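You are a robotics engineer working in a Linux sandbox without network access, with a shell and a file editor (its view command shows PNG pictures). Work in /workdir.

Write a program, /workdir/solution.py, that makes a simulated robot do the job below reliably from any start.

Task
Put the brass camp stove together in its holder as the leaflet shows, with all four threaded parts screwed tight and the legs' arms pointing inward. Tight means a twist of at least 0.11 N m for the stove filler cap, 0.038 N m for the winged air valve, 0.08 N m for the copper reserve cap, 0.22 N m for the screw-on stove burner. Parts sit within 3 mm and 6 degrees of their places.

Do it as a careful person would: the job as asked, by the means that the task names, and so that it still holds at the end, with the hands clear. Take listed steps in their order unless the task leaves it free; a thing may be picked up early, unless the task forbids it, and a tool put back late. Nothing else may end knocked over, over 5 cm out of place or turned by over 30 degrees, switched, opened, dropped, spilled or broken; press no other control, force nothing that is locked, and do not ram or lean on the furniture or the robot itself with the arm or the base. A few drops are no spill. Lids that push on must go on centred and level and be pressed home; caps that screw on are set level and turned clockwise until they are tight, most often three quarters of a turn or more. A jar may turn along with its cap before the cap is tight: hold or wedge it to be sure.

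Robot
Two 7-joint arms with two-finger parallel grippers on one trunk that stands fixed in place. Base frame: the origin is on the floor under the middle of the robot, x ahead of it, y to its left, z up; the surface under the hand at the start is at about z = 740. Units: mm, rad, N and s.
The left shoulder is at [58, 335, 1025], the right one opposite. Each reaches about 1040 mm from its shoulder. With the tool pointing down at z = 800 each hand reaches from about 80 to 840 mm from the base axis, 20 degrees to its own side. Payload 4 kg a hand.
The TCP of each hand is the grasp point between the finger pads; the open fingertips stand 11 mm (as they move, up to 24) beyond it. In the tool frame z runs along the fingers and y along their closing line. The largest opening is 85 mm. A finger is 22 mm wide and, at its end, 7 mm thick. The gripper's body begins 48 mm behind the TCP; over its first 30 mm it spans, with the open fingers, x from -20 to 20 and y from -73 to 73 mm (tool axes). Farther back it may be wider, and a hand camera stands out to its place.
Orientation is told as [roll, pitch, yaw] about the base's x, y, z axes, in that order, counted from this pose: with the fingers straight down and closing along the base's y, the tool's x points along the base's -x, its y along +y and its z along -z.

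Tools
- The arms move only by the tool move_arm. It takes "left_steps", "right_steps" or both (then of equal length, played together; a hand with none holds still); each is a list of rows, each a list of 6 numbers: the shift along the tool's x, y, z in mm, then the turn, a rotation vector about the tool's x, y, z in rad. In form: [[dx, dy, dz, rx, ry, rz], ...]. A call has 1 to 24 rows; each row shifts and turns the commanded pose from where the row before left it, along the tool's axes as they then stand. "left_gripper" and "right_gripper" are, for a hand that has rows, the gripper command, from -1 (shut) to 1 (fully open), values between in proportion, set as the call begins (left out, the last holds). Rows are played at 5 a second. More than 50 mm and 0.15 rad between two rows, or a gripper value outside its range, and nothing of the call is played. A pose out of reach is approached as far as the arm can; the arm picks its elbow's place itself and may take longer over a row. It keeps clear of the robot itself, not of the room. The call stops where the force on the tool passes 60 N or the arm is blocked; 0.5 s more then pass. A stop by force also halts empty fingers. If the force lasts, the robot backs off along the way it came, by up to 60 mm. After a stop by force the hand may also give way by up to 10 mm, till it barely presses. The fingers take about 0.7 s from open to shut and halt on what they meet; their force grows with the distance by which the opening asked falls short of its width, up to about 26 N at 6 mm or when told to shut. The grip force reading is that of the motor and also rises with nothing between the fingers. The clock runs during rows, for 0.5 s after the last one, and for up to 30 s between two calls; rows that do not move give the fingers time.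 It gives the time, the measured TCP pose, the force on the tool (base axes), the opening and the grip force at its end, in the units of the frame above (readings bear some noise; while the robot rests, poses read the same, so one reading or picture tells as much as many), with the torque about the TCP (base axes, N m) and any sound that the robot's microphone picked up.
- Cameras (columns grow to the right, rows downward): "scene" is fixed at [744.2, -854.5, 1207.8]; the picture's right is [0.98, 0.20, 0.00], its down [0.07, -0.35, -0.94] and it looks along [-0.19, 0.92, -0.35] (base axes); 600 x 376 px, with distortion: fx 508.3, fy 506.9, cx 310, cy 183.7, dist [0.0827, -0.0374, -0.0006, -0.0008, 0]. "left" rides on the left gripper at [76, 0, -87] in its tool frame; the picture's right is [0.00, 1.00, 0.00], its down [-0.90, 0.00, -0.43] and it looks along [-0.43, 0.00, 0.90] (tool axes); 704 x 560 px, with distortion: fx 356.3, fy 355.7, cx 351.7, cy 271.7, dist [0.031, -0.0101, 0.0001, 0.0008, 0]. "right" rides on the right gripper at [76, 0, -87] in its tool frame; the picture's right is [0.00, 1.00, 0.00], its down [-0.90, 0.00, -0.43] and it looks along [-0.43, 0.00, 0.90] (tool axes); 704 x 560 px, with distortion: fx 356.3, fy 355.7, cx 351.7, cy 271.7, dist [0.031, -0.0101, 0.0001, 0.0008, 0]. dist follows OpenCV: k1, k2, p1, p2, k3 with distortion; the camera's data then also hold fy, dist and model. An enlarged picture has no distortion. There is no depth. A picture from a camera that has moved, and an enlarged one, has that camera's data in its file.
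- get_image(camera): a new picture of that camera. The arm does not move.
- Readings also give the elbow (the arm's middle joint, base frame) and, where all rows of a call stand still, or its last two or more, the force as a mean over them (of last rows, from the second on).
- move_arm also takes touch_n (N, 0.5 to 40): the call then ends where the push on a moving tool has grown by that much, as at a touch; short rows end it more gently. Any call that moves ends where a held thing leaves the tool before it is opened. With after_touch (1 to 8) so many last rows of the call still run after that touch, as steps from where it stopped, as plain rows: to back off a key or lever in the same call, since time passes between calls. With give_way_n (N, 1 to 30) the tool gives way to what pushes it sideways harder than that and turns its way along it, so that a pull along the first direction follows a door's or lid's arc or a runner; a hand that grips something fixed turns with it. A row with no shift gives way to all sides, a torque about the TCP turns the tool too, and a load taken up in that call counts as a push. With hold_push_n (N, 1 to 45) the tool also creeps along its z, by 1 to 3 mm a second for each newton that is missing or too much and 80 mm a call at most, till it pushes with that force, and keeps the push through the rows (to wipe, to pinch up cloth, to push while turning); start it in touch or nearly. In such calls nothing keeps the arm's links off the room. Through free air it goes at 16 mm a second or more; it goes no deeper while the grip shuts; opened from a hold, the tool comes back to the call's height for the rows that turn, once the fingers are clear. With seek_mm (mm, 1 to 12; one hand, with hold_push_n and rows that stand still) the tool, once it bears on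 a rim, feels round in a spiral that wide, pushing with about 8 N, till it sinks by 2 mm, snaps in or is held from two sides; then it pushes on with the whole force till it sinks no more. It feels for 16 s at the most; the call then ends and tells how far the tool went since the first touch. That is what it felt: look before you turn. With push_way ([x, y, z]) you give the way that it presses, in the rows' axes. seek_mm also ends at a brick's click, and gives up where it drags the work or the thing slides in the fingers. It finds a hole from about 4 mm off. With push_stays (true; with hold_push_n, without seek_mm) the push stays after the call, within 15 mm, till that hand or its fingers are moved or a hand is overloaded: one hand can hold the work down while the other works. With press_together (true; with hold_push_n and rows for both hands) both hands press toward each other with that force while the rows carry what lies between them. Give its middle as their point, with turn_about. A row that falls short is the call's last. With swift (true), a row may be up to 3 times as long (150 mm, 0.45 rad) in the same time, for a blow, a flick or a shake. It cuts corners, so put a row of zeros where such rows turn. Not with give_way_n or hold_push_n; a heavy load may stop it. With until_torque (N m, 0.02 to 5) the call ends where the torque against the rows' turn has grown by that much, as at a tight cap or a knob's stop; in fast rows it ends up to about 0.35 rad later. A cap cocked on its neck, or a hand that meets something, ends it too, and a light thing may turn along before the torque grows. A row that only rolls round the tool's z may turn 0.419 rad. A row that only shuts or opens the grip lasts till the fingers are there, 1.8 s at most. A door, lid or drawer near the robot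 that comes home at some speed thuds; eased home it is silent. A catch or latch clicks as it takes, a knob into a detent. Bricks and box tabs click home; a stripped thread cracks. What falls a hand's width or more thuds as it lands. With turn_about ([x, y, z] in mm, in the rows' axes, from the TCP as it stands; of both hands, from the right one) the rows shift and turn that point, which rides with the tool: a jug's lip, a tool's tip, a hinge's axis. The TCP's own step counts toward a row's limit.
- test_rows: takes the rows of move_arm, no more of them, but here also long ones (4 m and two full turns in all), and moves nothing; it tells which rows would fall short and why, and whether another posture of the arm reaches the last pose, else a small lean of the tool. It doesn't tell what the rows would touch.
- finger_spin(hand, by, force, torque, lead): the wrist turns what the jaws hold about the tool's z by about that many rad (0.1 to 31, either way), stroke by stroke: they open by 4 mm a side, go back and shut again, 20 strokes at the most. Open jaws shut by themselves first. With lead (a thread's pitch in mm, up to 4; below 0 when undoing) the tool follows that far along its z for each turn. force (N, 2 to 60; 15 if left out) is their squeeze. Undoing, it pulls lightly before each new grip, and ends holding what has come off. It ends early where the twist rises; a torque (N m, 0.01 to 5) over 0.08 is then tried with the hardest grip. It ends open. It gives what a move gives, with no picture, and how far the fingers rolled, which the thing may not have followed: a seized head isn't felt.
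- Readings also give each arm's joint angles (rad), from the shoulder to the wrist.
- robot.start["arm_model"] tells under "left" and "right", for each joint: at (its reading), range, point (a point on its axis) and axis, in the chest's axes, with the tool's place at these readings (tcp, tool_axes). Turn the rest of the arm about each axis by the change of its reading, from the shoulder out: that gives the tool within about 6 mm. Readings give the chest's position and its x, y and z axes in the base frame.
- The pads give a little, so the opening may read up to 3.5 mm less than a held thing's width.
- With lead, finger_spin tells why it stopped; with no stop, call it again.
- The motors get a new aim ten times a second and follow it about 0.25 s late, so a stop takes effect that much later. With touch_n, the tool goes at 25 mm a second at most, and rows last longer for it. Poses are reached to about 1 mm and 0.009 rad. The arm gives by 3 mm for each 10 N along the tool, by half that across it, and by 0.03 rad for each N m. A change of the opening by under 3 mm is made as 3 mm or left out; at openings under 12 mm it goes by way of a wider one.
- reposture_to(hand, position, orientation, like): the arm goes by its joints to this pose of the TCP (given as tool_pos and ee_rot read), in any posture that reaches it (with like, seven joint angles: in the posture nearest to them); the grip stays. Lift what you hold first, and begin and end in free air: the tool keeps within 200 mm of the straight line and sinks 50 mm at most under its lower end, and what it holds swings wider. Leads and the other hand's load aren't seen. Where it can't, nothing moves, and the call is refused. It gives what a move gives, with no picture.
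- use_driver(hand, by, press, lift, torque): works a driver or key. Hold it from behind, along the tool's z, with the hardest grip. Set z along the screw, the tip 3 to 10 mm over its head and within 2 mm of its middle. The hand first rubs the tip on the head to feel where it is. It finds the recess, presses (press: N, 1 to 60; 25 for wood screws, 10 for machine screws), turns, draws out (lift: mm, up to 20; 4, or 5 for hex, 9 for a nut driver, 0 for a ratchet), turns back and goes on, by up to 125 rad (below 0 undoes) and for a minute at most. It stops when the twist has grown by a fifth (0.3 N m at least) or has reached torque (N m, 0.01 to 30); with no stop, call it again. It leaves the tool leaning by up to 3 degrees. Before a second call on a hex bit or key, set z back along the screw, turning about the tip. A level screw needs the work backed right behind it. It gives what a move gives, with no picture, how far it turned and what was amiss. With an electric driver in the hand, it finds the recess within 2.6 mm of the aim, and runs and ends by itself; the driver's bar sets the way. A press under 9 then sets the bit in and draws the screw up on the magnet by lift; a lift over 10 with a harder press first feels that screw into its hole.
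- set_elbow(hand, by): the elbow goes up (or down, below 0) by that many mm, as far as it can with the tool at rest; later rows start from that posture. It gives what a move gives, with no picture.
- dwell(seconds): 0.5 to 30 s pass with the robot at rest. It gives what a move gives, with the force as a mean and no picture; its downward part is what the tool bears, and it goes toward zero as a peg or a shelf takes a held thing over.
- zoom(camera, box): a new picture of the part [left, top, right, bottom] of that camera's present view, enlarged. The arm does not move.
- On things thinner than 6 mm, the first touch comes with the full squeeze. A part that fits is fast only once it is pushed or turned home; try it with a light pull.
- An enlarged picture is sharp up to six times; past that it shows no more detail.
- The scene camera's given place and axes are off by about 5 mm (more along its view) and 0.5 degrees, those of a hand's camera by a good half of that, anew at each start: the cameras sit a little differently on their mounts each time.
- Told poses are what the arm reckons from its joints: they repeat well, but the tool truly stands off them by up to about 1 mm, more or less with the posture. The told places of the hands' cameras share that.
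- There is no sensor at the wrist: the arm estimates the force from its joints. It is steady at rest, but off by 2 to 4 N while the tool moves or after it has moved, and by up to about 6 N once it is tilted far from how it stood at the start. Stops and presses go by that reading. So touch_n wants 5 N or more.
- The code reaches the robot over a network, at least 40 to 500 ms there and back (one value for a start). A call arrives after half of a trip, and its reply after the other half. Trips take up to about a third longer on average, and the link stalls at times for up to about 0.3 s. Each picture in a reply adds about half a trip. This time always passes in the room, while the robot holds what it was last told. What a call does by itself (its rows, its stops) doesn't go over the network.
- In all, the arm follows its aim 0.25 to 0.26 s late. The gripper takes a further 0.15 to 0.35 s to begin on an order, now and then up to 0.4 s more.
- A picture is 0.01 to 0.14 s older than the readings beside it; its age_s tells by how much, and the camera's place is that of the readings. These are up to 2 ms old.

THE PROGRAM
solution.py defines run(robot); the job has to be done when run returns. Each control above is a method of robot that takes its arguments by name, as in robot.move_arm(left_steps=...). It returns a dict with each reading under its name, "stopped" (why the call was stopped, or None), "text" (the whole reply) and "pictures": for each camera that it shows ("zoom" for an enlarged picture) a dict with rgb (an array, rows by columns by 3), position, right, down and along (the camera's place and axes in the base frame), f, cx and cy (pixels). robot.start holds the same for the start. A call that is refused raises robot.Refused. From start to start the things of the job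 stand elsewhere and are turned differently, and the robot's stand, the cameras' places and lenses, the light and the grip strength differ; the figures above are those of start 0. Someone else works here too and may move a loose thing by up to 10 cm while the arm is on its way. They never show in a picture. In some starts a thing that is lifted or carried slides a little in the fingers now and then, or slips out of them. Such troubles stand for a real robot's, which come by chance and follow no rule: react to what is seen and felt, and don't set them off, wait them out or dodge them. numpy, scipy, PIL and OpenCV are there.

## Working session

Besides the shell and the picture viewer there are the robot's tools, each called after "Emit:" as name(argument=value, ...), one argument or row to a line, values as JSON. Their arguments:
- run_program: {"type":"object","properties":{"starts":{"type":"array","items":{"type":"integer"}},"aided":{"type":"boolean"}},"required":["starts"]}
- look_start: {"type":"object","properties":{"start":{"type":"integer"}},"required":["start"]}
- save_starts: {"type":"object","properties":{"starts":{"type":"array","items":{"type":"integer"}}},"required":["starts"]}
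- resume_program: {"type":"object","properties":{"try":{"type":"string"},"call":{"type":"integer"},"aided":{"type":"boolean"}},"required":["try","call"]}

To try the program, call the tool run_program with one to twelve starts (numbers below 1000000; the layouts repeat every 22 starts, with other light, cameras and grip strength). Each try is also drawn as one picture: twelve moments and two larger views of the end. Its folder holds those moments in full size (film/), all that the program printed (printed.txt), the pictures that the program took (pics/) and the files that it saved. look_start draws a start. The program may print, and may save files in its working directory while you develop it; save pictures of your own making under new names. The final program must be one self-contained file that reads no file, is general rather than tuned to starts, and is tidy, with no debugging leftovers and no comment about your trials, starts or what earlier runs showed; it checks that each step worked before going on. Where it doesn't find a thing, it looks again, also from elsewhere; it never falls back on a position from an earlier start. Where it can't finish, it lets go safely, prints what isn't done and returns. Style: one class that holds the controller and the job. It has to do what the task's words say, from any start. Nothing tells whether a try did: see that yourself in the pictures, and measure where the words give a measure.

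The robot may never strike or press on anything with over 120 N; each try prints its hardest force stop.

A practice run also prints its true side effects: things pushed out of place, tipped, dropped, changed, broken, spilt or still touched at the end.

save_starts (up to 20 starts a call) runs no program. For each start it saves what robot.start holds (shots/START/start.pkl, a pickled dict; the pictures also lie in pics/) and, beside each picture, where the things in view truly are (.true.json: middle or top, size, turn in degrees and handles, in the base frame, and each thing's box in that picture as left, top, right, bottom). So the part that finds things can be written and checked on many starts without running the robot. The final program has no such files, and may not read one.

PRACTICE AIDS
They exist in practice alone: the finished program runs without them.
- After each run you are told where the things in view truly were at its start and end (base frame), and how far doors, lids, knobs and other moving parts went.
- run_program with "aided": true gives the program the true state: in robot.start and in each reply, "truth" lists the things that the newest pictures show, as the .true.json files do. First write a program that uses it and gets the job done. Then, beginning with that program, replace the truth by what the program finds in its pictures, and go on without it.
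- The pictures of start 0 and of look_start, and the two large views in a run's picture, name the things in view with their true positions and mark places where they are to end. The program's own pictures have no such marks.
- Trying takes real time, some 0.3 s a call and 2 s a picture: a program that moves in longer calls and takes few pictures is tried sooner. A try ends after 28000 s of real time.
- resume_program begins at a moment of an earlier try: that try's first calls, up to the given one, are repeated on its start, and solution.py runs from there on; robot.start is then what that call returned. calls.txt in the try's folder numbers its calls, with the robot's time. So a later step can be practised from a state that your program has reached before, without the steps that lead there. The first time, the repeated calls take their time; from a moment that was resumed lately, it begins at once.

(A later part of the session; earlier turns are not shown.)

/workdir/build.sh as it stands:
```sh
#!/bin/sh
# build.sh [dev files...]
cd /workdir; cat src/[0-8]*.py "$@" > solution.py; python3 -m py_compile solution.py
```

Emit:
run_program(
  starts=[222,223,224,225,226,227,228,229,230,231,232,236],
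  aided=false,
)

```text
start 222: the program ran to its end; ended at 1649 s after 1017 calls; force stops 0; side effects: none; picture: runs/057_start222/film.png
truly, at the start (base frame, mm): spirit cup middle [670.0, 67.0, 746.0], turned 70.0 degrees; inner flame cap middle [800.0, -44.0, 749.0], turned -35.0 degrees; black outer flame cap middle [551.0, -196.0, 752.0], turned 153.0 degrees; stove windshield middle [430.0, -125.0, 775.0], turned 170.0 degrees; stove leg middle [333.0, 8.0, 820.0], turned -133.0 degrees; stove leg middle [369.0, -26.0, 820.0], turned -133.0 degrees; stove leg middle [406.0, -60.0, 820.0], turned -133.0 degrees; iron pot ring middle [497.0, 112.0, 768.0], turned -43.0 degrees; stove filler cap middle [486.0, -186.0, 751.0], turned 28.0 degrees; winged air valve middle [777.0, -360.0, 746.0], turned 18.0 degrees; copper reserve cap middle [631.0, -349.0, 749.0], turned 126.0 degrees; screw-on stove burner middle [789.0, -244.0, 766.0], turned -32.0 degrees; stove frame board middle [436.0, 46.0, 756.0], turned -43.0 degrees; brass stove body middle [610.0, -49.0, 796.0], turned -45.0 degrees; stove burner board middle [714.0, -205.0, 751.0], turned -45.0 degrees; stove leaflet middle [787.0, 187.0, 873.0], turned -40.0 degrees
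truly, at the end (base frame, mm): spirit cup middle [601.0, -50.0, 833.0], turned 11.0 degrees; inner flame cap middle [601.0, -49.0, 879.0], turned -121.0 degrees; black outer flame cap middle [600.0, -49.0, 882.0], turned 168.0 degrees; stove windshield middle [600.0, -49.0, 850.0], turned -85.0 degrees; stove leg middle [640.0, -10.0, 851.0], turned 45.0 degrees; stove leg middle [546.0, -35.0, 851.0], turned 165.0 degrees; stove leg middle [615.0, -103.0, 851.0], turned -76.0 degrees; iron pot ring middle [601.0, -48.0, 914.0], turned -165.0 degrees; stove filler cap middle [569.0, -81.0, 828.0], turned 11.0 degrees; winged air valve middle [569.0, -81.0, 842.0], turned -165.0 degrees; copper reserve cap middle [589.0, -6.0, 824.0], turned 54.0 degrees; screw-on stove burner middle [600.0, -49.0, 857.0], turned -90.0 degrees; door lever middle [644.0, 801.0, 1021.0], turned to -0.0 degrees (shut 0.0, open 40.0); light switch rocker middle [837.0, 554.0, 1193.0], turned to 7.0 degrees (shut -7.0, open 7.0)
truly, parts that move: light switch rocker turns from -7 (shut) to 7 (open) degrees: 7 at the start, 7 to 7 on the way, 7 at the end; door lever turns from 0 (shut) to 40 (open) degrees: -0 at the start, -0 to -0 on the way, -0 at the end
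Setback with the spirit cup: the fingers did not close on it as they should.
Setback with the inner flame cap: it slipped in the fingers.
The stove is put together.

start 223: the program ran to its end; ended at 1774 s after 1056 calls; force stops 0; side effects: none; picture: runs/057_start223/film.png
truly, at the start (base frame, mm): spirit cup middle [641.0, 184.0, 746.0], turned -138.0 degrees; inner flame cap middle [613.0, -257.0, 749.0], turned -97.0 degrees; black outer flame cap middle [670.0, 119.0, 752.0], turned -27.0 degrees; stove windshield middle [455.0, -71.0, 775.0], turned 34.0 degrees; stove leg middle [286.0, 120.0, 820.0], turned -133.0 degrees; stove leg middle [322.0, 86.0, 820.0], turned -133.0 degrees; stove leg middle [359.0, 52.0, 820.0], turned -133.0 degrees; iron pot ring middle [451.0, 224.0, 768.0], turned -43.0 degrees; stove filler cap middle [454.0, 17.0, 751.0], turned -139.0 degrees; winged air valve middle [579.0, -105.0, 758.0], turned -39.0 degrees; copper reserve cap middle [396.0, -35.0, 749.0], turned 1.0 degrees; screw-on stove burner middle [709.0, 32.0, 768.0], turned -173.0 degrees; stove frame board middle [389.0, 158.0, 756.0], turned -43.0 degrees; brass stove body middle [575.0, 57.0, 796.0], turned -45.0 degrees; stove leaflet middle [783.0, 274.0, 873.0], turned -39.0 degrees; stove burner board middle [679.0, -99.0, 751.0], turned -45.0 degrees
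truly, at the end (base frame, mm): spirit cup middle [565.0, 56.0, 833.0], turned -124.0 degrees; black outer flame cap middle [565.0, 56.0, 882.0], turned -146.0 degrees; stove windshield middle [566.0, 56.0, 850.0], turned 49.0 degrees; stove leg middle [605.0, 95.0, 851.0], turned 45.0 degrees; stove leg middle [512.0, 70.0, 851.0], turned 165.0 degrees; stove leg middle [580.0, 2.0, 851.0], turned -75.0 degrees; iron pot ring middle [566.0, 56.0, 914.0], turned -45.0 degrees; stove filler cap middle [534.0, 24.0, 828.0], turned -130.0 degrees; winged air valve middle [534.0, 24.0, 842.0], turned -120.0 degrees; copper reserve cap middle [554.0, 99.0, 824.0], turned 45.0 degrees; screw-on stove burner middle [566.0, 56.0, 857.0], turned -120.0 degrees
Setback with the outer flame cap: it is no longer where it was.
Setback with the outer flame cap: it slipped in the fingers.
Setback with the outer flame cap: it slipped in the fingers.
The stove is put together.

start 224: the program ran to its end; ended at 1598 s after 916 calls; force stops 0; side effects: none; picture: runs/057_start224/film.png
truly, at the start (base frame, mm): spirit cup middle [485.0, 147.0, 758.0], turned 116.0 degrees; inner flame cap middle [805.0, 61.0, 749.0], turned -164.0 degrees; black outer flame cap middle [751.0, 105.0, 752.0], turned 57.0 degrees; stove windshield middle [530.0, -126.0, 775.0], turned -38.0 degrees; stove leg middle [416.0, 116.0, 820.0], turned -137.0 degrees; stove leg middle [450.0, 80.0, 820.0], turned -137.0 degrees; stove leg middle [484.0, 43.0, 820.0], turned -137.0 degrees; iron pot ring middle [589.0, 207.0, 768.0], turned -47.0 degrees; stove filler cap middle [686.0, -269.0, 751.0], turned -49.0 degrees; winged air valve middle [596.0, -74.0, 746.0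], turned 159.0 degrees; copper reserve cap middle [803.0, -17.0, 761.0], turned 8.0 degrees; screw-on stove burner middle [911.0, -171.0, 757.0], turned 46.0 degrees; stove frame board middle [523.0, 146.0, 756.0], turned -47.0 degrees; brass stove body middle [681.0, 22.0, 796.0], turned -45.0 degrees
truly, at the end (base frame, mm): spirit cup middle [671.0, 21.0, 833.0], turned -64.0 degrees; inner flame cap middle [672.0, 22.0, 879.0], turned -163.0 degrees; black outer flame cap middle [671.0, 21.0, 882.0], turned -109.0 degrees; stove windshield middle [672.0, 22.0, 850.0], turned 4.0 degrees; stove leg middle [711.0, 61.0, 851.0], turned 45.0 degrees; stove leg middle [618.0, 36.0, 851.0], turned 165.0 degrees; stove leg middle [686.0, -33.0, 851.0], turned -75.0 degrees; iron pot ring middle [672.0, 21.0, 914.0], turned -165.0 degrees; stove filler cap middle [639.0, -10.0, 828.0], turned -48.0 degrees; winged air valve middle [639.0, -10.0, 842.0], turned -136.0 degrees; copper reserve cap middle [660.0, 65.0, 824.0], turned 2.0 degrees
The stove is put together.

start 225: the program ran to its end; ended at 2134 s after 1314 calls; force stops 0; side effects: none; picture: runs/057_start225/film.png
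truly, at the start (base frame, mm): spirit cup middle [404.0, 226.0, 758.0], turned -80.0 degrees; inner flame cap middle [234.0, -200.0, 749.0], turned 119.0 degrees; black outer flame cap middle [580.0, -66.0, 752.0], turned 178.0 degrees; stove windshield middle [308.0, -27.0, 775.0], turned -51.0 degrees; stove leg middle [322.0, 216.0, 820.0], turned 179.0 degrees; stove leg middle [321.0, 166.0, 820.0], turned 179.0 degrees; stove leg middle [319.0, 116.0, 820.0], turned 179.0 degrees; iron pot ring middle [509.0, 161.0, 768.0], turned -91.0 degrees; stove filler cap middle [581.0, -192.0, 751.0], turned -129.0 degrees; winged air valve middle [357.0, -290.0, 746.0], turned 24.0 degrees; copper reserve cap middle [471.0, -292.0, 749.0], turned 110.0 degrees; screw-on stove burner middle [569.0, 16.0, 757.0], turned 101.0 degrees; brass stove body middle [447.0, -16.0, 796.0], turned -90.0 degrees; stove burner board middle [410.0, -200.0, 751.0], turned -90.0 degrees; stove frame board middle [419.0, 164.0, 756.0], turned -91.0 degrees; stove leaflet middle [766.0, 31.0, 873.0], turned -92.0 degrees
truly, at the end (base frame, mm): spirit cup middle [440.0, -10.0, 833.0], turned -96.0 degrees; black outer flame cap middle [440.0, -9.0, 882.0], turned 177.0 degrees; stove windshield middle [441.0, -9.0, 850.0], turned -67.0 degrees; stove leg middle [496.0, -11.0, 851.0], turned 0.0 degrees; stove leg middle [412.0, 39.0, 851.0], turned 119.0 degrees; stove leg middle [391.0, -63.0, 851.0], turned -30.0 degrees; iron pot ring middle [509.0, 161.0, 768.0], turned -91.0 degrees; stove filler cap middle [395.0, -10.0, 828.0], turned -159.0 degrees; winged air valve middle [395.0, -10.0, 842.0], turned 30.0 degrees; copper reserve cap middle [463.0, 29.0, 824.0], turned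 171.0 degrees; screw-on stove burner middle [440.0, -10.0, 857.0], turned -61.0 degrees; green t-shirt middle [710.0, -384.0, 775.0], its own corners (two of the hem, then the upper outer ends) [[715.0, -303.0, 742.0], [733.0, -379.0, 741.0], [612.0, -400.0, 741.0], [783.0, -323.0, 743.0]], the middle of its top edge [657.0, -476.0, 742.0], 17% lying open; stove burner board middle [410.0, -200.0, 751.0], turned -90.0 degrees
Setback with the outer flame cap: the fingers did not close on it as they should.
Setback with the leg: the fingers met something on the way to it.
Setback with the leg: the fingers met something on the way to it.
Setback with the leg: the fingers met something on the way to it.
Setback with the leg: the fingers met something on the way to it.
Setback with the leg: the fingers met something on the way to it.
Stopped: the leg could not be brought onto its seat.
Not done: seating the leg, seating the pot ring.

start 226: the program ran to its end; ended at 1619 s after 916 calls; force stops 0; side effects: none; picture: runs/057_start226/film.png
truly, at the start (base frame, mm): spirit cup middle [430.0, 1.0, 746.0], turned -60.0 degrees; inner flame cap middle [824.0, -114.0, 749.0], turned 0.0 degrees; black outer flame cap middle [778.0, -143.0, 764.0], turned 8.0 degrees; stove windshield middle [386.0, 209.0, 787.0], turned -44.0 degrees; stove leg middle [335.0, 170.0, 820.0], turned -134.0 degrees; stove leg middle [371.0, 136.0, 820.0], turned -134.0 degrees; stove leg middle [407.0, 101.0, 820.0], turned -134.0 degrees; iron pot ring middle [501.0, 271.0, 768.0], turned -44.0 degrees; stove filler cap middle [701.0, 151.0, 751.0], turned 125.0 degrees; winged air valve middle [561.0, -45.0, 746.0], turned 101.0 degrees; copper reserve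 cap middle [727.0, 29.0, 761.0], turned -30.0 degrees; screw-on stove burner middle [530.0, 30.0, 764.0], turned -153.0 degrees; stove frame board middle [439.0, 206.0, 756.0], turned -44.0 degrees; brass stove body middle [610.0, 93.0, 796.0], turned -45.0 degrees; stove leaflet middle [824.0, 292.0, 873.0], turned -35.0 degrees
truly, at the end (base frame, mm): spirit cup middle [602.0, 92.0, 833.0], turned -46.0 degrees; inner flame cap middle [602.0, 92.0, 879.0], turned 13.0 degrees; black outer flame cap middle [602.0, 92.0, 882.0], turned 39.0 degrees; stove windshield middle [602.0, 91.0, 850.0], turned -44.0 degrees; stove leg middle [641.0, 131.0, 851.0], turned 45.0 degrees; stove leg middle [548.0, 106.0, 851.0], turned 165.0 degrees; stove leg middle [616.0, 37.0, 851.0], turned -75.0 degrees; iron pot ring middle [602.0, 91.0, 914.0], turned -45.0 degrees; stove filler cap middle [570.0, 60.0, 828.0], turned 20.0 degrees; winged air valve middle [570.0, 60.0, 842.0], turned -180.0 degrees; copper reserve cap middle [590.0, 135.0, 824.0], turned 41.0 degrees; screw-on stove burner middle [602.0, 91.0, 857.0], turned -154.0 degrees; stove frame board middle [439.0, 206.0, 756.0], turned -44.0 degrees
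The stove is put together.

start 227: the program ran to its end; ended at 1753 s after 1020 calls; force stops 0; side effects: none; picture: runs/057_start227/film.png
truly, at the start (base frame, mm): spirit cup middle [586.0, -17.0, 746.0], turned 163.0 degrees; inner flame cap middle [705.0, -168.0, 761.0], turned 90.0 degrees; black outer flame cap middle [979.0, -23.0, 752.0], turned -133.0 degrees; stove windshield middle [529.0, 168.0, 787.0], turned 54.0 degrees; stove leg middle [467.0, 127.0, 820.0], turned -132.0 degrees; stove leg middle [504.0, 93.0, 820.0], turned -132.0 degrees; stove leg middle [541.0, 60.0, 820.0], turned -132.0 degrees; iron pot ring middle [631.0, 232.0, 768.0], turned -42.0 degrees; stove filler cap middle [861.0, 103.0, 751.0], turned 158.0 degrees; winged air valve middle [698.0, -267.0, 746.0], turned -168.0 degrees; copper reserve cap middle [959.0, -143.0, 749.0], turned 11.0 degrees; screw-on stove burner middle [627.0, -130.0, 757.0], turned 56.0 degrees; stove frame board middle [571.0, 166.0, 756.0], turned -42.0 degrees; brass stove body middle [716.0, 57.0, 796.0], turned -45.0 degrees
truly, at the end (base frame, mm): spirit cup middle [707.0, 56.0, 833.0], turned -180.0 degrees; inner flame cap middle [707.0, 56.0, 879.0], turned 30.0 degrees; black outer flame cap middle [707.0, 56.0, 882.0], turned -100.0 degrees; stove windshield middle [708.0, 56.0, 850.0], turned 114.0 degrees; stove leg middle [747.0, 95.0, 851.0], turned 45.0 degrees; stove leg middle [654.0, 70.0, 851.0], turned 165.0 degrees; stove leg middle [723.0, 2.0, 851.0], turned -76.0 degrees; iron pot ring middle [707.0, 56.0, 914.0], turned -165.0 degrees; stove filler cap middle [676.0, 24.0, 828.0], turned -158.0 degrees; winged air valve middle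 [676.0, 24.0, 842.0], turned 135.0 degrees; copper reserve cap middle [696.0, 99.0, 824.0], turned 130.0 degrees; screw-on stove burner middle [708.0, 56.0, 857.0], turned -52.0 degrees
Setback with the outer flame cap: it slipped in the fingers.
The stove is put together.

start 228: the program ran to its end; ended at 1658 s after 946 calls; force stops 0; side effects: none; picture: runs/057_start228/film.png
truly, at the start (base frame, mm): spirit cup middle [428.0, 168.0, 758.0], turned 114.0 degrees; inner flame cap middle [764.0, 130.0, 749.0], turned 119.0 degrees; black outer flame cap middle [542.0, -58.0, 752.0], turned -133.0 degrees; stove windshield middle [453.0, 49.0, 775.0], turned 138.0 degrees; stove leg middle [324.0, 171.0, 820.0], turned -135.0 degrees; stove leg middle [360.0, 135.0, 820.0], turned -135.0 degrees; stove leg middle [395.0, 100.0, 820.0], turned -135.0 degrees; iron pot ring middle [492.0, 269.0, 768.0], turned -45.0 degrees; stove filler cap middle [689.0, 169.0, 751.0], turned 11.0 degrees; winged air valve middle [664.0, -64.0, 758.0], turned 102.0 degrees; copper reserve cap middle [754.0, -35.0, 761.0], turned -3.0 degrees; screw-on stove burner middle [528.0, 18.0, 757.0], turned 130.0 degrees; stove frame board middle [429.0, 205.0, 756.0], turned -45.0 degrees; brass stove body middle [610.0, 93.0, 796.0], turned -45.0 degrees; stove leaflet middle [817.0, 340.0, 873.0], turned -61.0 degrees
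truly, at the end (base frame, mm): spirit cup middle [602.0, 93.0, 833.0], turned 9.0 degrees; inner flame cap middle [602.0, 93.0, 879.0], turned 74.0 degrees; black outer flame cap middle [602.0, 92.0, 882.0], turned -134.0 degrees; stove windshield middle [602.0, 92.0, 850.0], turned 108.0 degrees; stove leg middle [642.0, 131.0, 851.0], turned 45.0 degrees; stove leg middle [548.0, 107.0, 851.0], turned 164.0 degrees; stove leg middle [616.0, 38.0, 851.0], turned -75.0 degrees; iron pot ring middle [602.0, 91.0, 914.0], turned -45.0 degrees; stove filler cap middle [570.0, 60.0, 828.0], turned -4.0 degrees; winged air valve middle [570.0, 60.0, 842.0], turned 44.0 degrees; copper reserve cap middle [590.0, 136.0, 824.0], turned 40.0 degrees; screw-on stove burner middle [602.0, 92.0, 857.0], turned -127.0 degrees; stove frame board middle [429.0, 205.0, 756.0], turned -45.0 degrees
The stove is put together.

start 229: the program ran to its end; ended at 1529 s after 991 calls; force stops 0; side effects: none; picture: runs/057_start229/film.png
truly, at the start (base frame, mm): spirit cup middle [441.0, 25.0, 746.0], turned 123.0 degrees; inner flame cap middle [652.0, -190.0, 749.0], turned -11.0 degrees; black outer flame cap middle [775.0, -36.0, 764.0], turned -123.0 degrees; stove windshield middle [475.0, 229.0, 787.0], turned -43.0 degrees; stove leg middle [425.0, 189.0, 820.0], turned -133.0 degrees; stove leg middle [462.0, 155.0, 820.0], turned -133.0 degrees; stove leg middle [498.0, 121.0, 820.0], turned -133.0 degrees; iron pot ring middle [589.0, 294.0, 768.0], turned -43.0 degrees; stove filler cap middle [491.0, -20.0, 751.0], turned -119.0 degrees; winged air valve middle [741.0, -235.0, 746.0], turned 72.0 degrees; copper reserve cap middle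 [693.0, -83.0, 761.0], turned 128.0 degrees; screw-on stove burner middle [588.0, -52.0, 757.0], turned -148.0 degrees; stove frame board middle [528.0, 227.0, 756.0], turned -43.0 degrees; brass stove body middle [681.0, 93.0, 796.0], turned -45.0 degrees
truly, at the end (base frame, mm): spirit cup middle [673.0, 92.0, 833.0], turned -178.0 degrees; inner flame cap middle [672.0, 92.0, 879.0], turned -26.0 degrees; black outer flame cap middle [672.0, 92.0, 882.0], turned -108.0 degrees; stove windshield middle [672.0, 91.0, 850.0], turned -13.0 degrees; stove leg middle [712.0, 132.0, 851.0], turned 45.0 degrees; stove leg middle [618.0, 107.0, 851.0], turned 165.0 degrees; stove leg middle [686.0, 38.0, 851.0], turned -75.0 degrees; iron pot ring middle [672.0, 92.0, 914.0], turned -46.0 degrees; stove filler cap middle [640.0, 60.0, 828.0], turned -92.0 degrees; winged air valve middle [640.0, 60.0, 842.0], turned -15.0 degrees; copper reserve cap middle [661.0, 136.0, 824.0], turned 104.0 degrees; screw-on stove burner middle [672.0, 92.0, 857.0], turned -162.0 degrees; stove frame board middle [528.0, 227.0, 756.0], turned -43.0 degrees
The stove is put together.

start 230: the program ran to its end; ended at 1697 s after 901 calls; force stops 0; side effects: none; picture: runs/057_start230/film.png
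truly, at the start (base frame, mm): spirit cup middle [418.0, 14.0, 746.0], turned -132.0 degrees; inner flame cap middle [742.0, -165.0, 749.0], turned -37.0 degrees; black outer flame cap middle [746.0, 78.0, 752.0], turned -117.0 degrees; stove windshield middle [375.0, 152.0, 787.0], turned 33.0 degrees; stove leg middle [292.0, 133.0, 820.0], turned -135.0 degrees; stove leg middle [327.0, 97.0, 820.0], turned -135.0 degrees; stove leg middle [362.0, 62.0, 820.0], turned -135.0 degrees; iron pot ring middle [461.0, 230.0, 768.0], turned -45.0 degrees; stove filler cap middle [426.0, -74.0, 751.0], turned 126.0 degrees; winged air valve middle [491.0, -79.0, 746.0], turned -107.0 degrees; copper reserve cap middle [633.0, -142.0, 761.0], turned -35.0 degrees; screw-on stove burner middle [502.0, -138.0, 757.0], turned 96.0 degrees; brass stove body middle [575.0, 57.0, 796.0], turned -45.0 degrees; stove burner board middle [679.0, -99.0, 751.0], turned -45.0 degrees; stove frame board middle [397.0, 166.0, 756.0], turned -45.0 degrees; stove leaflet middle [777.0, 296.0, 873.0], turned -41.0 degrees
truly, at the end (base frame, mm): spirit cup middle [566.0, 57.0, 833.0], turned -147.0 degrees; inner flame cap middle [566.0, 56.0, 879.0], turned 24.0 degrees; black outer flame cap middle [565.0, 57.0, 882.0], turned -132.0 degrees; stove windshield middle [566.0, 57.0, 850.0], turned 77.0 degrees; stove leg middle [605.0, 96.0, 851.0], turned 44.0 degrees; stove leg middle [512.0, 72.0, 851.0], turned 164.0 degrees; stove leg middle [580.0, 2.0, 851.0], turned -76.0 degrees; iron pot ring middle [566.0, 57.0, 914.0], turned -105.0 degrees; stove filler cap middle [534.0, 25.0, 828.0], turned 156.0 degrees; winged air valve middle [534.0, 25.0, 842.0], turned 164.0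 degrees; copper reserve cap middle [554.0, 100.0, 824.0], turned 25.0 degrees; screw-on stove burner middle [566.0, 57.0, 857.0], turned 16.0 degrees
The stove is put together.

start 231: the program ran to its end; ended at 1723 s after 941 calls; force stops 0; side effects: none; picture: runs/057_start231/film.png
truly, at the start (base frame, mm): spirit cup middle [473.0, 99.0, 758.0], turned -132.0 degrees; inner flame cap middle [785.0, -292.0, 761.0], turned 41.0 degrees; black outer flame cap middle [711.0, -376.0, 752.0], turned -9.0 degrees; stove windshield middle [384.0, -47.0, 782.0], turned -143.0 degrees; stove leg middle [432.0, 25.0, 820.0], turned -130.0 degrees; stove leg middle [471.0, -7.0, 820.0], turned -130.0 degrees; stove leg middle [509.0, -39.0, 820.0], turned -130.0 degrees; iron pot ring middle [591.0, 138.0, 768.0], turned -40.0 degrees; stove filler cap middle [629.0, -286.0, 751.0], turned 42.0 degrees; winged air valve middle [562.0, -89.0, 746.0], turned 56.0 degrees; copper reserve cap middle [530.0, -141.0, 749.0], turned 61.0 degrees; screw-on stove burner middle [950.0, -184.0, 757.0], turned 119.0 degrees; stove frame board middle [533.0, 69.0, 756.0], turned -40.0 degrees; brass stove body middle [681.0, -49.0, 796.0], turned -45.0 degrees
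truly, at the end (base frame, mm): spirit cup middle [671.0, -50.0, 833.0], turned -163.0 degrees; inner flame cap middle [672.0, -50.0, 879.0], turned 55.0 degrees; black outer flame cap middle [672.0, -50.0, 882.0], turned -24.0 degrees; stove windshield middle [671.0, -49.0, 850.0], turned -154.0 degrees; stove leg middle [712.0, -10.0, 851.0], turned 45.0 degrees; stove leg middle [618.0, -34.0, 851.0], turned 164.0 degrees; stove leg middle [686.0, -104.0, 851.0], turned -76.0 degrees; iron pot ring middle [672.0, -50.0, 914.0], turned -46.0 degrees; stove filler cap middle [640.0, -81.0, 828.0], turned 59.0 degrees; winged air valve middle [640.0, -81.0, 842.0], turned 105.0 degrees; copper reserve cap middle [660.0, -6.0, 824.0], turned 92.0 degrees; screw-on stove burner middle [672.0, -50.0, 857.0], turned -65.0 degrees
Setback with the air valve: it is no longer where it was.
The stove is put together.

start 232: the program ran to its end; ended at 1676 s after 968 calls; force stops 0; side effects: none; picture: runs/057_start232/film.png
truly, at the start (base frame, mm): spirit cup middle [456.0, -78.0, 746.0], turned -53.0 degrees; inner flame cap middle [686.0, -264.0, 749.0], turned -59.0 degrees; black outer flame cap middle [714.0, 83.0, 752.0], turned -78.0 degrees; stove windshield middle [383.0, 134.0, 787.0], turned -47.0 degrees; stove leg middle [330.0, 98.0, 820.0], turned -137.0 degrees; stove leg middle [364.0, 61.0, 820.0], turned -137.0 degrees; stove leg middle [399.0, 25.0, 820.0], turned -137.0 degrees; iron pot ring middle [502.0, 190.0, 768.0], turned -47.0 degrees; stove filler cap middle [791.0, -244.0, 751.0], turned 170.0 degrees; winged air valve middle [530.0, -153.0, 746.0], turned 144.0 degrees; copper reserve cap middle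 [901.0, -73.0, 749.0], turned 6.0 degrees; screw-on stove burner middle [546.0, -126.0, 757.0], turned -117.0 degrees; stove frame board middle [436.0, 129.0, 756.0], turned -47.0 degrees; brass stove body middle [610.0, 22.0, 796.0], turned -45.0 degrees; stove leaflet middle [854.0, 222.0, 873.0], turned -45.0 degrees; stove burner board middle [744.0, -117.0, 751.0], turned -40.0 degrees
truly, at the end (base frame, mm): spirit cup middle [601.0, 21.0, 833.0], turned -106.0 degrees; black outer flame cap middle [601.0, 20.0, 882.0], turned -109.0 degrees; stove windshield middle [602.0, 22.0, 850.0], turned -130.0 degrees; stove leg middle [641.0, 60.0, 851.0], turned 44.0 degrees; stove leg middle [547.0, 36.0, 851.0], turned 164.0 degrees; stove leg middle [615.0, -33.0, 851.0], turned -75.0 degrees; iron pot ring middle [602.0, 21.0, 914.0], turned 14.0 degrees; stove filler cap middle [569.0, -10.0, 828.0], turned 169.0 degrees; winged air valve middle [569.0, -10.0, 842.0], turned 179.0 degrees; screw-on stove burner middle [601.0, 21.0, 857.0], turned -152.0 degrees; door lever middle [644.0, 872.0, 1021.0], turned to -0.0 degrees (shut 0.0, open 40.0)
truly, parts that move: door lever turns from 0 (shut) to 40 (open) degrees: -0 at the start, -0 to -0 on the way, -0 at the end
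The stove is put together.

start 236: the program ran to its end; ended at 1485 s after 797 calls; force stops 0; side effects: st burner on the floor; picture: runs/057_start236/film.png
truly, at the start (base frame, mm): spirit cup middle [368.0, -14.0, 746.0], turned -116.0 degrees; inner flame cap middle [461.0, -61.0, 749.0], turned -123.0 degrees; black outer flame cap middle [655.0, -260.0, 757.0], turned -35.0 degrees; stove windshield middle [356.0, 186.0, 787.0], turned -47.0 degrees; stove leg middle [303.0, 150.0, 820.0], turned -137.0 degrees; stove leg middle [337.0, 114.0, 820.0], turned -137.0 degrees; stove leg middle [372.0, 77.0, 820.0], turned -137.0 degrees; iron pot ring middle [474.0, 243.0, 768.0], turned -47.0 degrees; stove filler cap middle [776.0, -187.0, 751.0], turned -38.0 degrees; winged air valve middle [692.0, 137.0, 746.0], turned -33.0 degrees; copper reserve cap middle [509.0, -17.0, 749.0], turned -21.0 degrees; screw-on stove burner middle [424.0, 9.0, 757.0], turned 166.0 degrees; stove frame board middle [409.0, 181.0, 756.0], turned -47.0 degrees; brass stove body middle [575.0, 57.0, 796.0], turned -45.0 degrees
truly, at the end (base frame, mm): spirit cup middle [566.0, 57.0, 833.0], turned -43.0 degrees; inner flame cap middle [444.0, -51.0, 749.0], turned -136.0 degrees; black outer flame cap middle [655.0, -258.0, 758.0], turned -33.0 degrees; stove windshield middle [356.0, 186.0, 787.0], turned -47.0 degrees; stove leg middle [303.0, 150.0, 820.0], turned -137.0 degrees; stove leg middle [337.0, 114.0, 820.0], turned -137.0 degrees; stove leg middle [372.0, 77.0, 820.0], turned -137.0 degrees; iron pot ring middle [474.0, 243.0, 768.0], turned -47.0 degrees; stove filler cap middle [534.0, 25.0, 828.0], turned 14.0 degrees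; winged air valve middle [534.0, 25.0, 842.0], turned -165.0 degrees; copper reserve cap middle [555.0, 100.0, 824.0], turned -43.0 degrees; screw-on stove burner middle [232.0, -145.0, 17.0], turned -121.0 degrees; stove frame board middle [409.0, 181.0, 756.0], turned -47.0 degrees
Setback with the burner: it slipped in the fingers.
Stopped: the burner was not found.
Not done: seating the burner, seating the inner flame cap, seating the outer flame cap, seating the windshield, seating the leg, seating the leg, seating the leg, seating the pot ring.
```

```bash
cd /workdir; ls runs | tail -20; cat /tmp/tl.py; wc -l src/*; diff <(./build.sh; cat solution.py) dev/solution_057.py && echo same
```

```text
050_start219
050_start220
050_start221
051_start214
053_start214
054_start214
055_start214
056_start214
057_start222
057_start223
057_start224
057_start225
057_start226
057_start227
057_start228
057_start229
057_start230
057_start231
057_start232
057_start236
import sys,glob,cv2,numpy as np,json
d='/workdir/runs/'+sys.argv[1]; a,b=int(sys.argv[2]),int(sys.argv[3]); cols=int(sys.argv[4]); w=int(sys.argv[5]); only=sys.argv[6] if len(sys.argv)>6 else None
zc=[l.split() for l in open(d+'/calls.txt') if l.split()[-1]=='zoom']
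F=sorted(glob.glob(d+'/pics/*_zoom.png'),key=lambda f:int(f.split('/')[-1].split('_')[0]))
assert len(F)==len(zc),(len(F),len(zc))
ims=[]
for z,f in zip(zc,F):
    if a<=int(z[0])<=b:
        j=json.load(open(f[:-4]+'.json')); scene=j['position'][1]<-600
        if only=='scene' and not scene: continue
        im=cv2.resize(cv2.imread(f),(w,int(w*.75)),interpolation=cv2.INTER_AREA); cv2.putText(im,f'{z[0]} {z[1]}s',(5,22),0,.7,(255,255,0),2); ims.append(im)
ims+=[0*ims[0]]*(-len(ims)%cols)
cv2.imwrite('/tmp/a.png',np.vstack([np.hstack(ims[i:i+cols]) for i in range(0,len(ims),cols)])); print(len(ims))
    12 src/00_head.py
   219 src/10_geometry.py
   127 src/20_things.py
   240 src/30_arm.py
   251 src/35_grasp.py
   506 src/40_vision.py
   733 src/50_job.py
  2088 total
same
```

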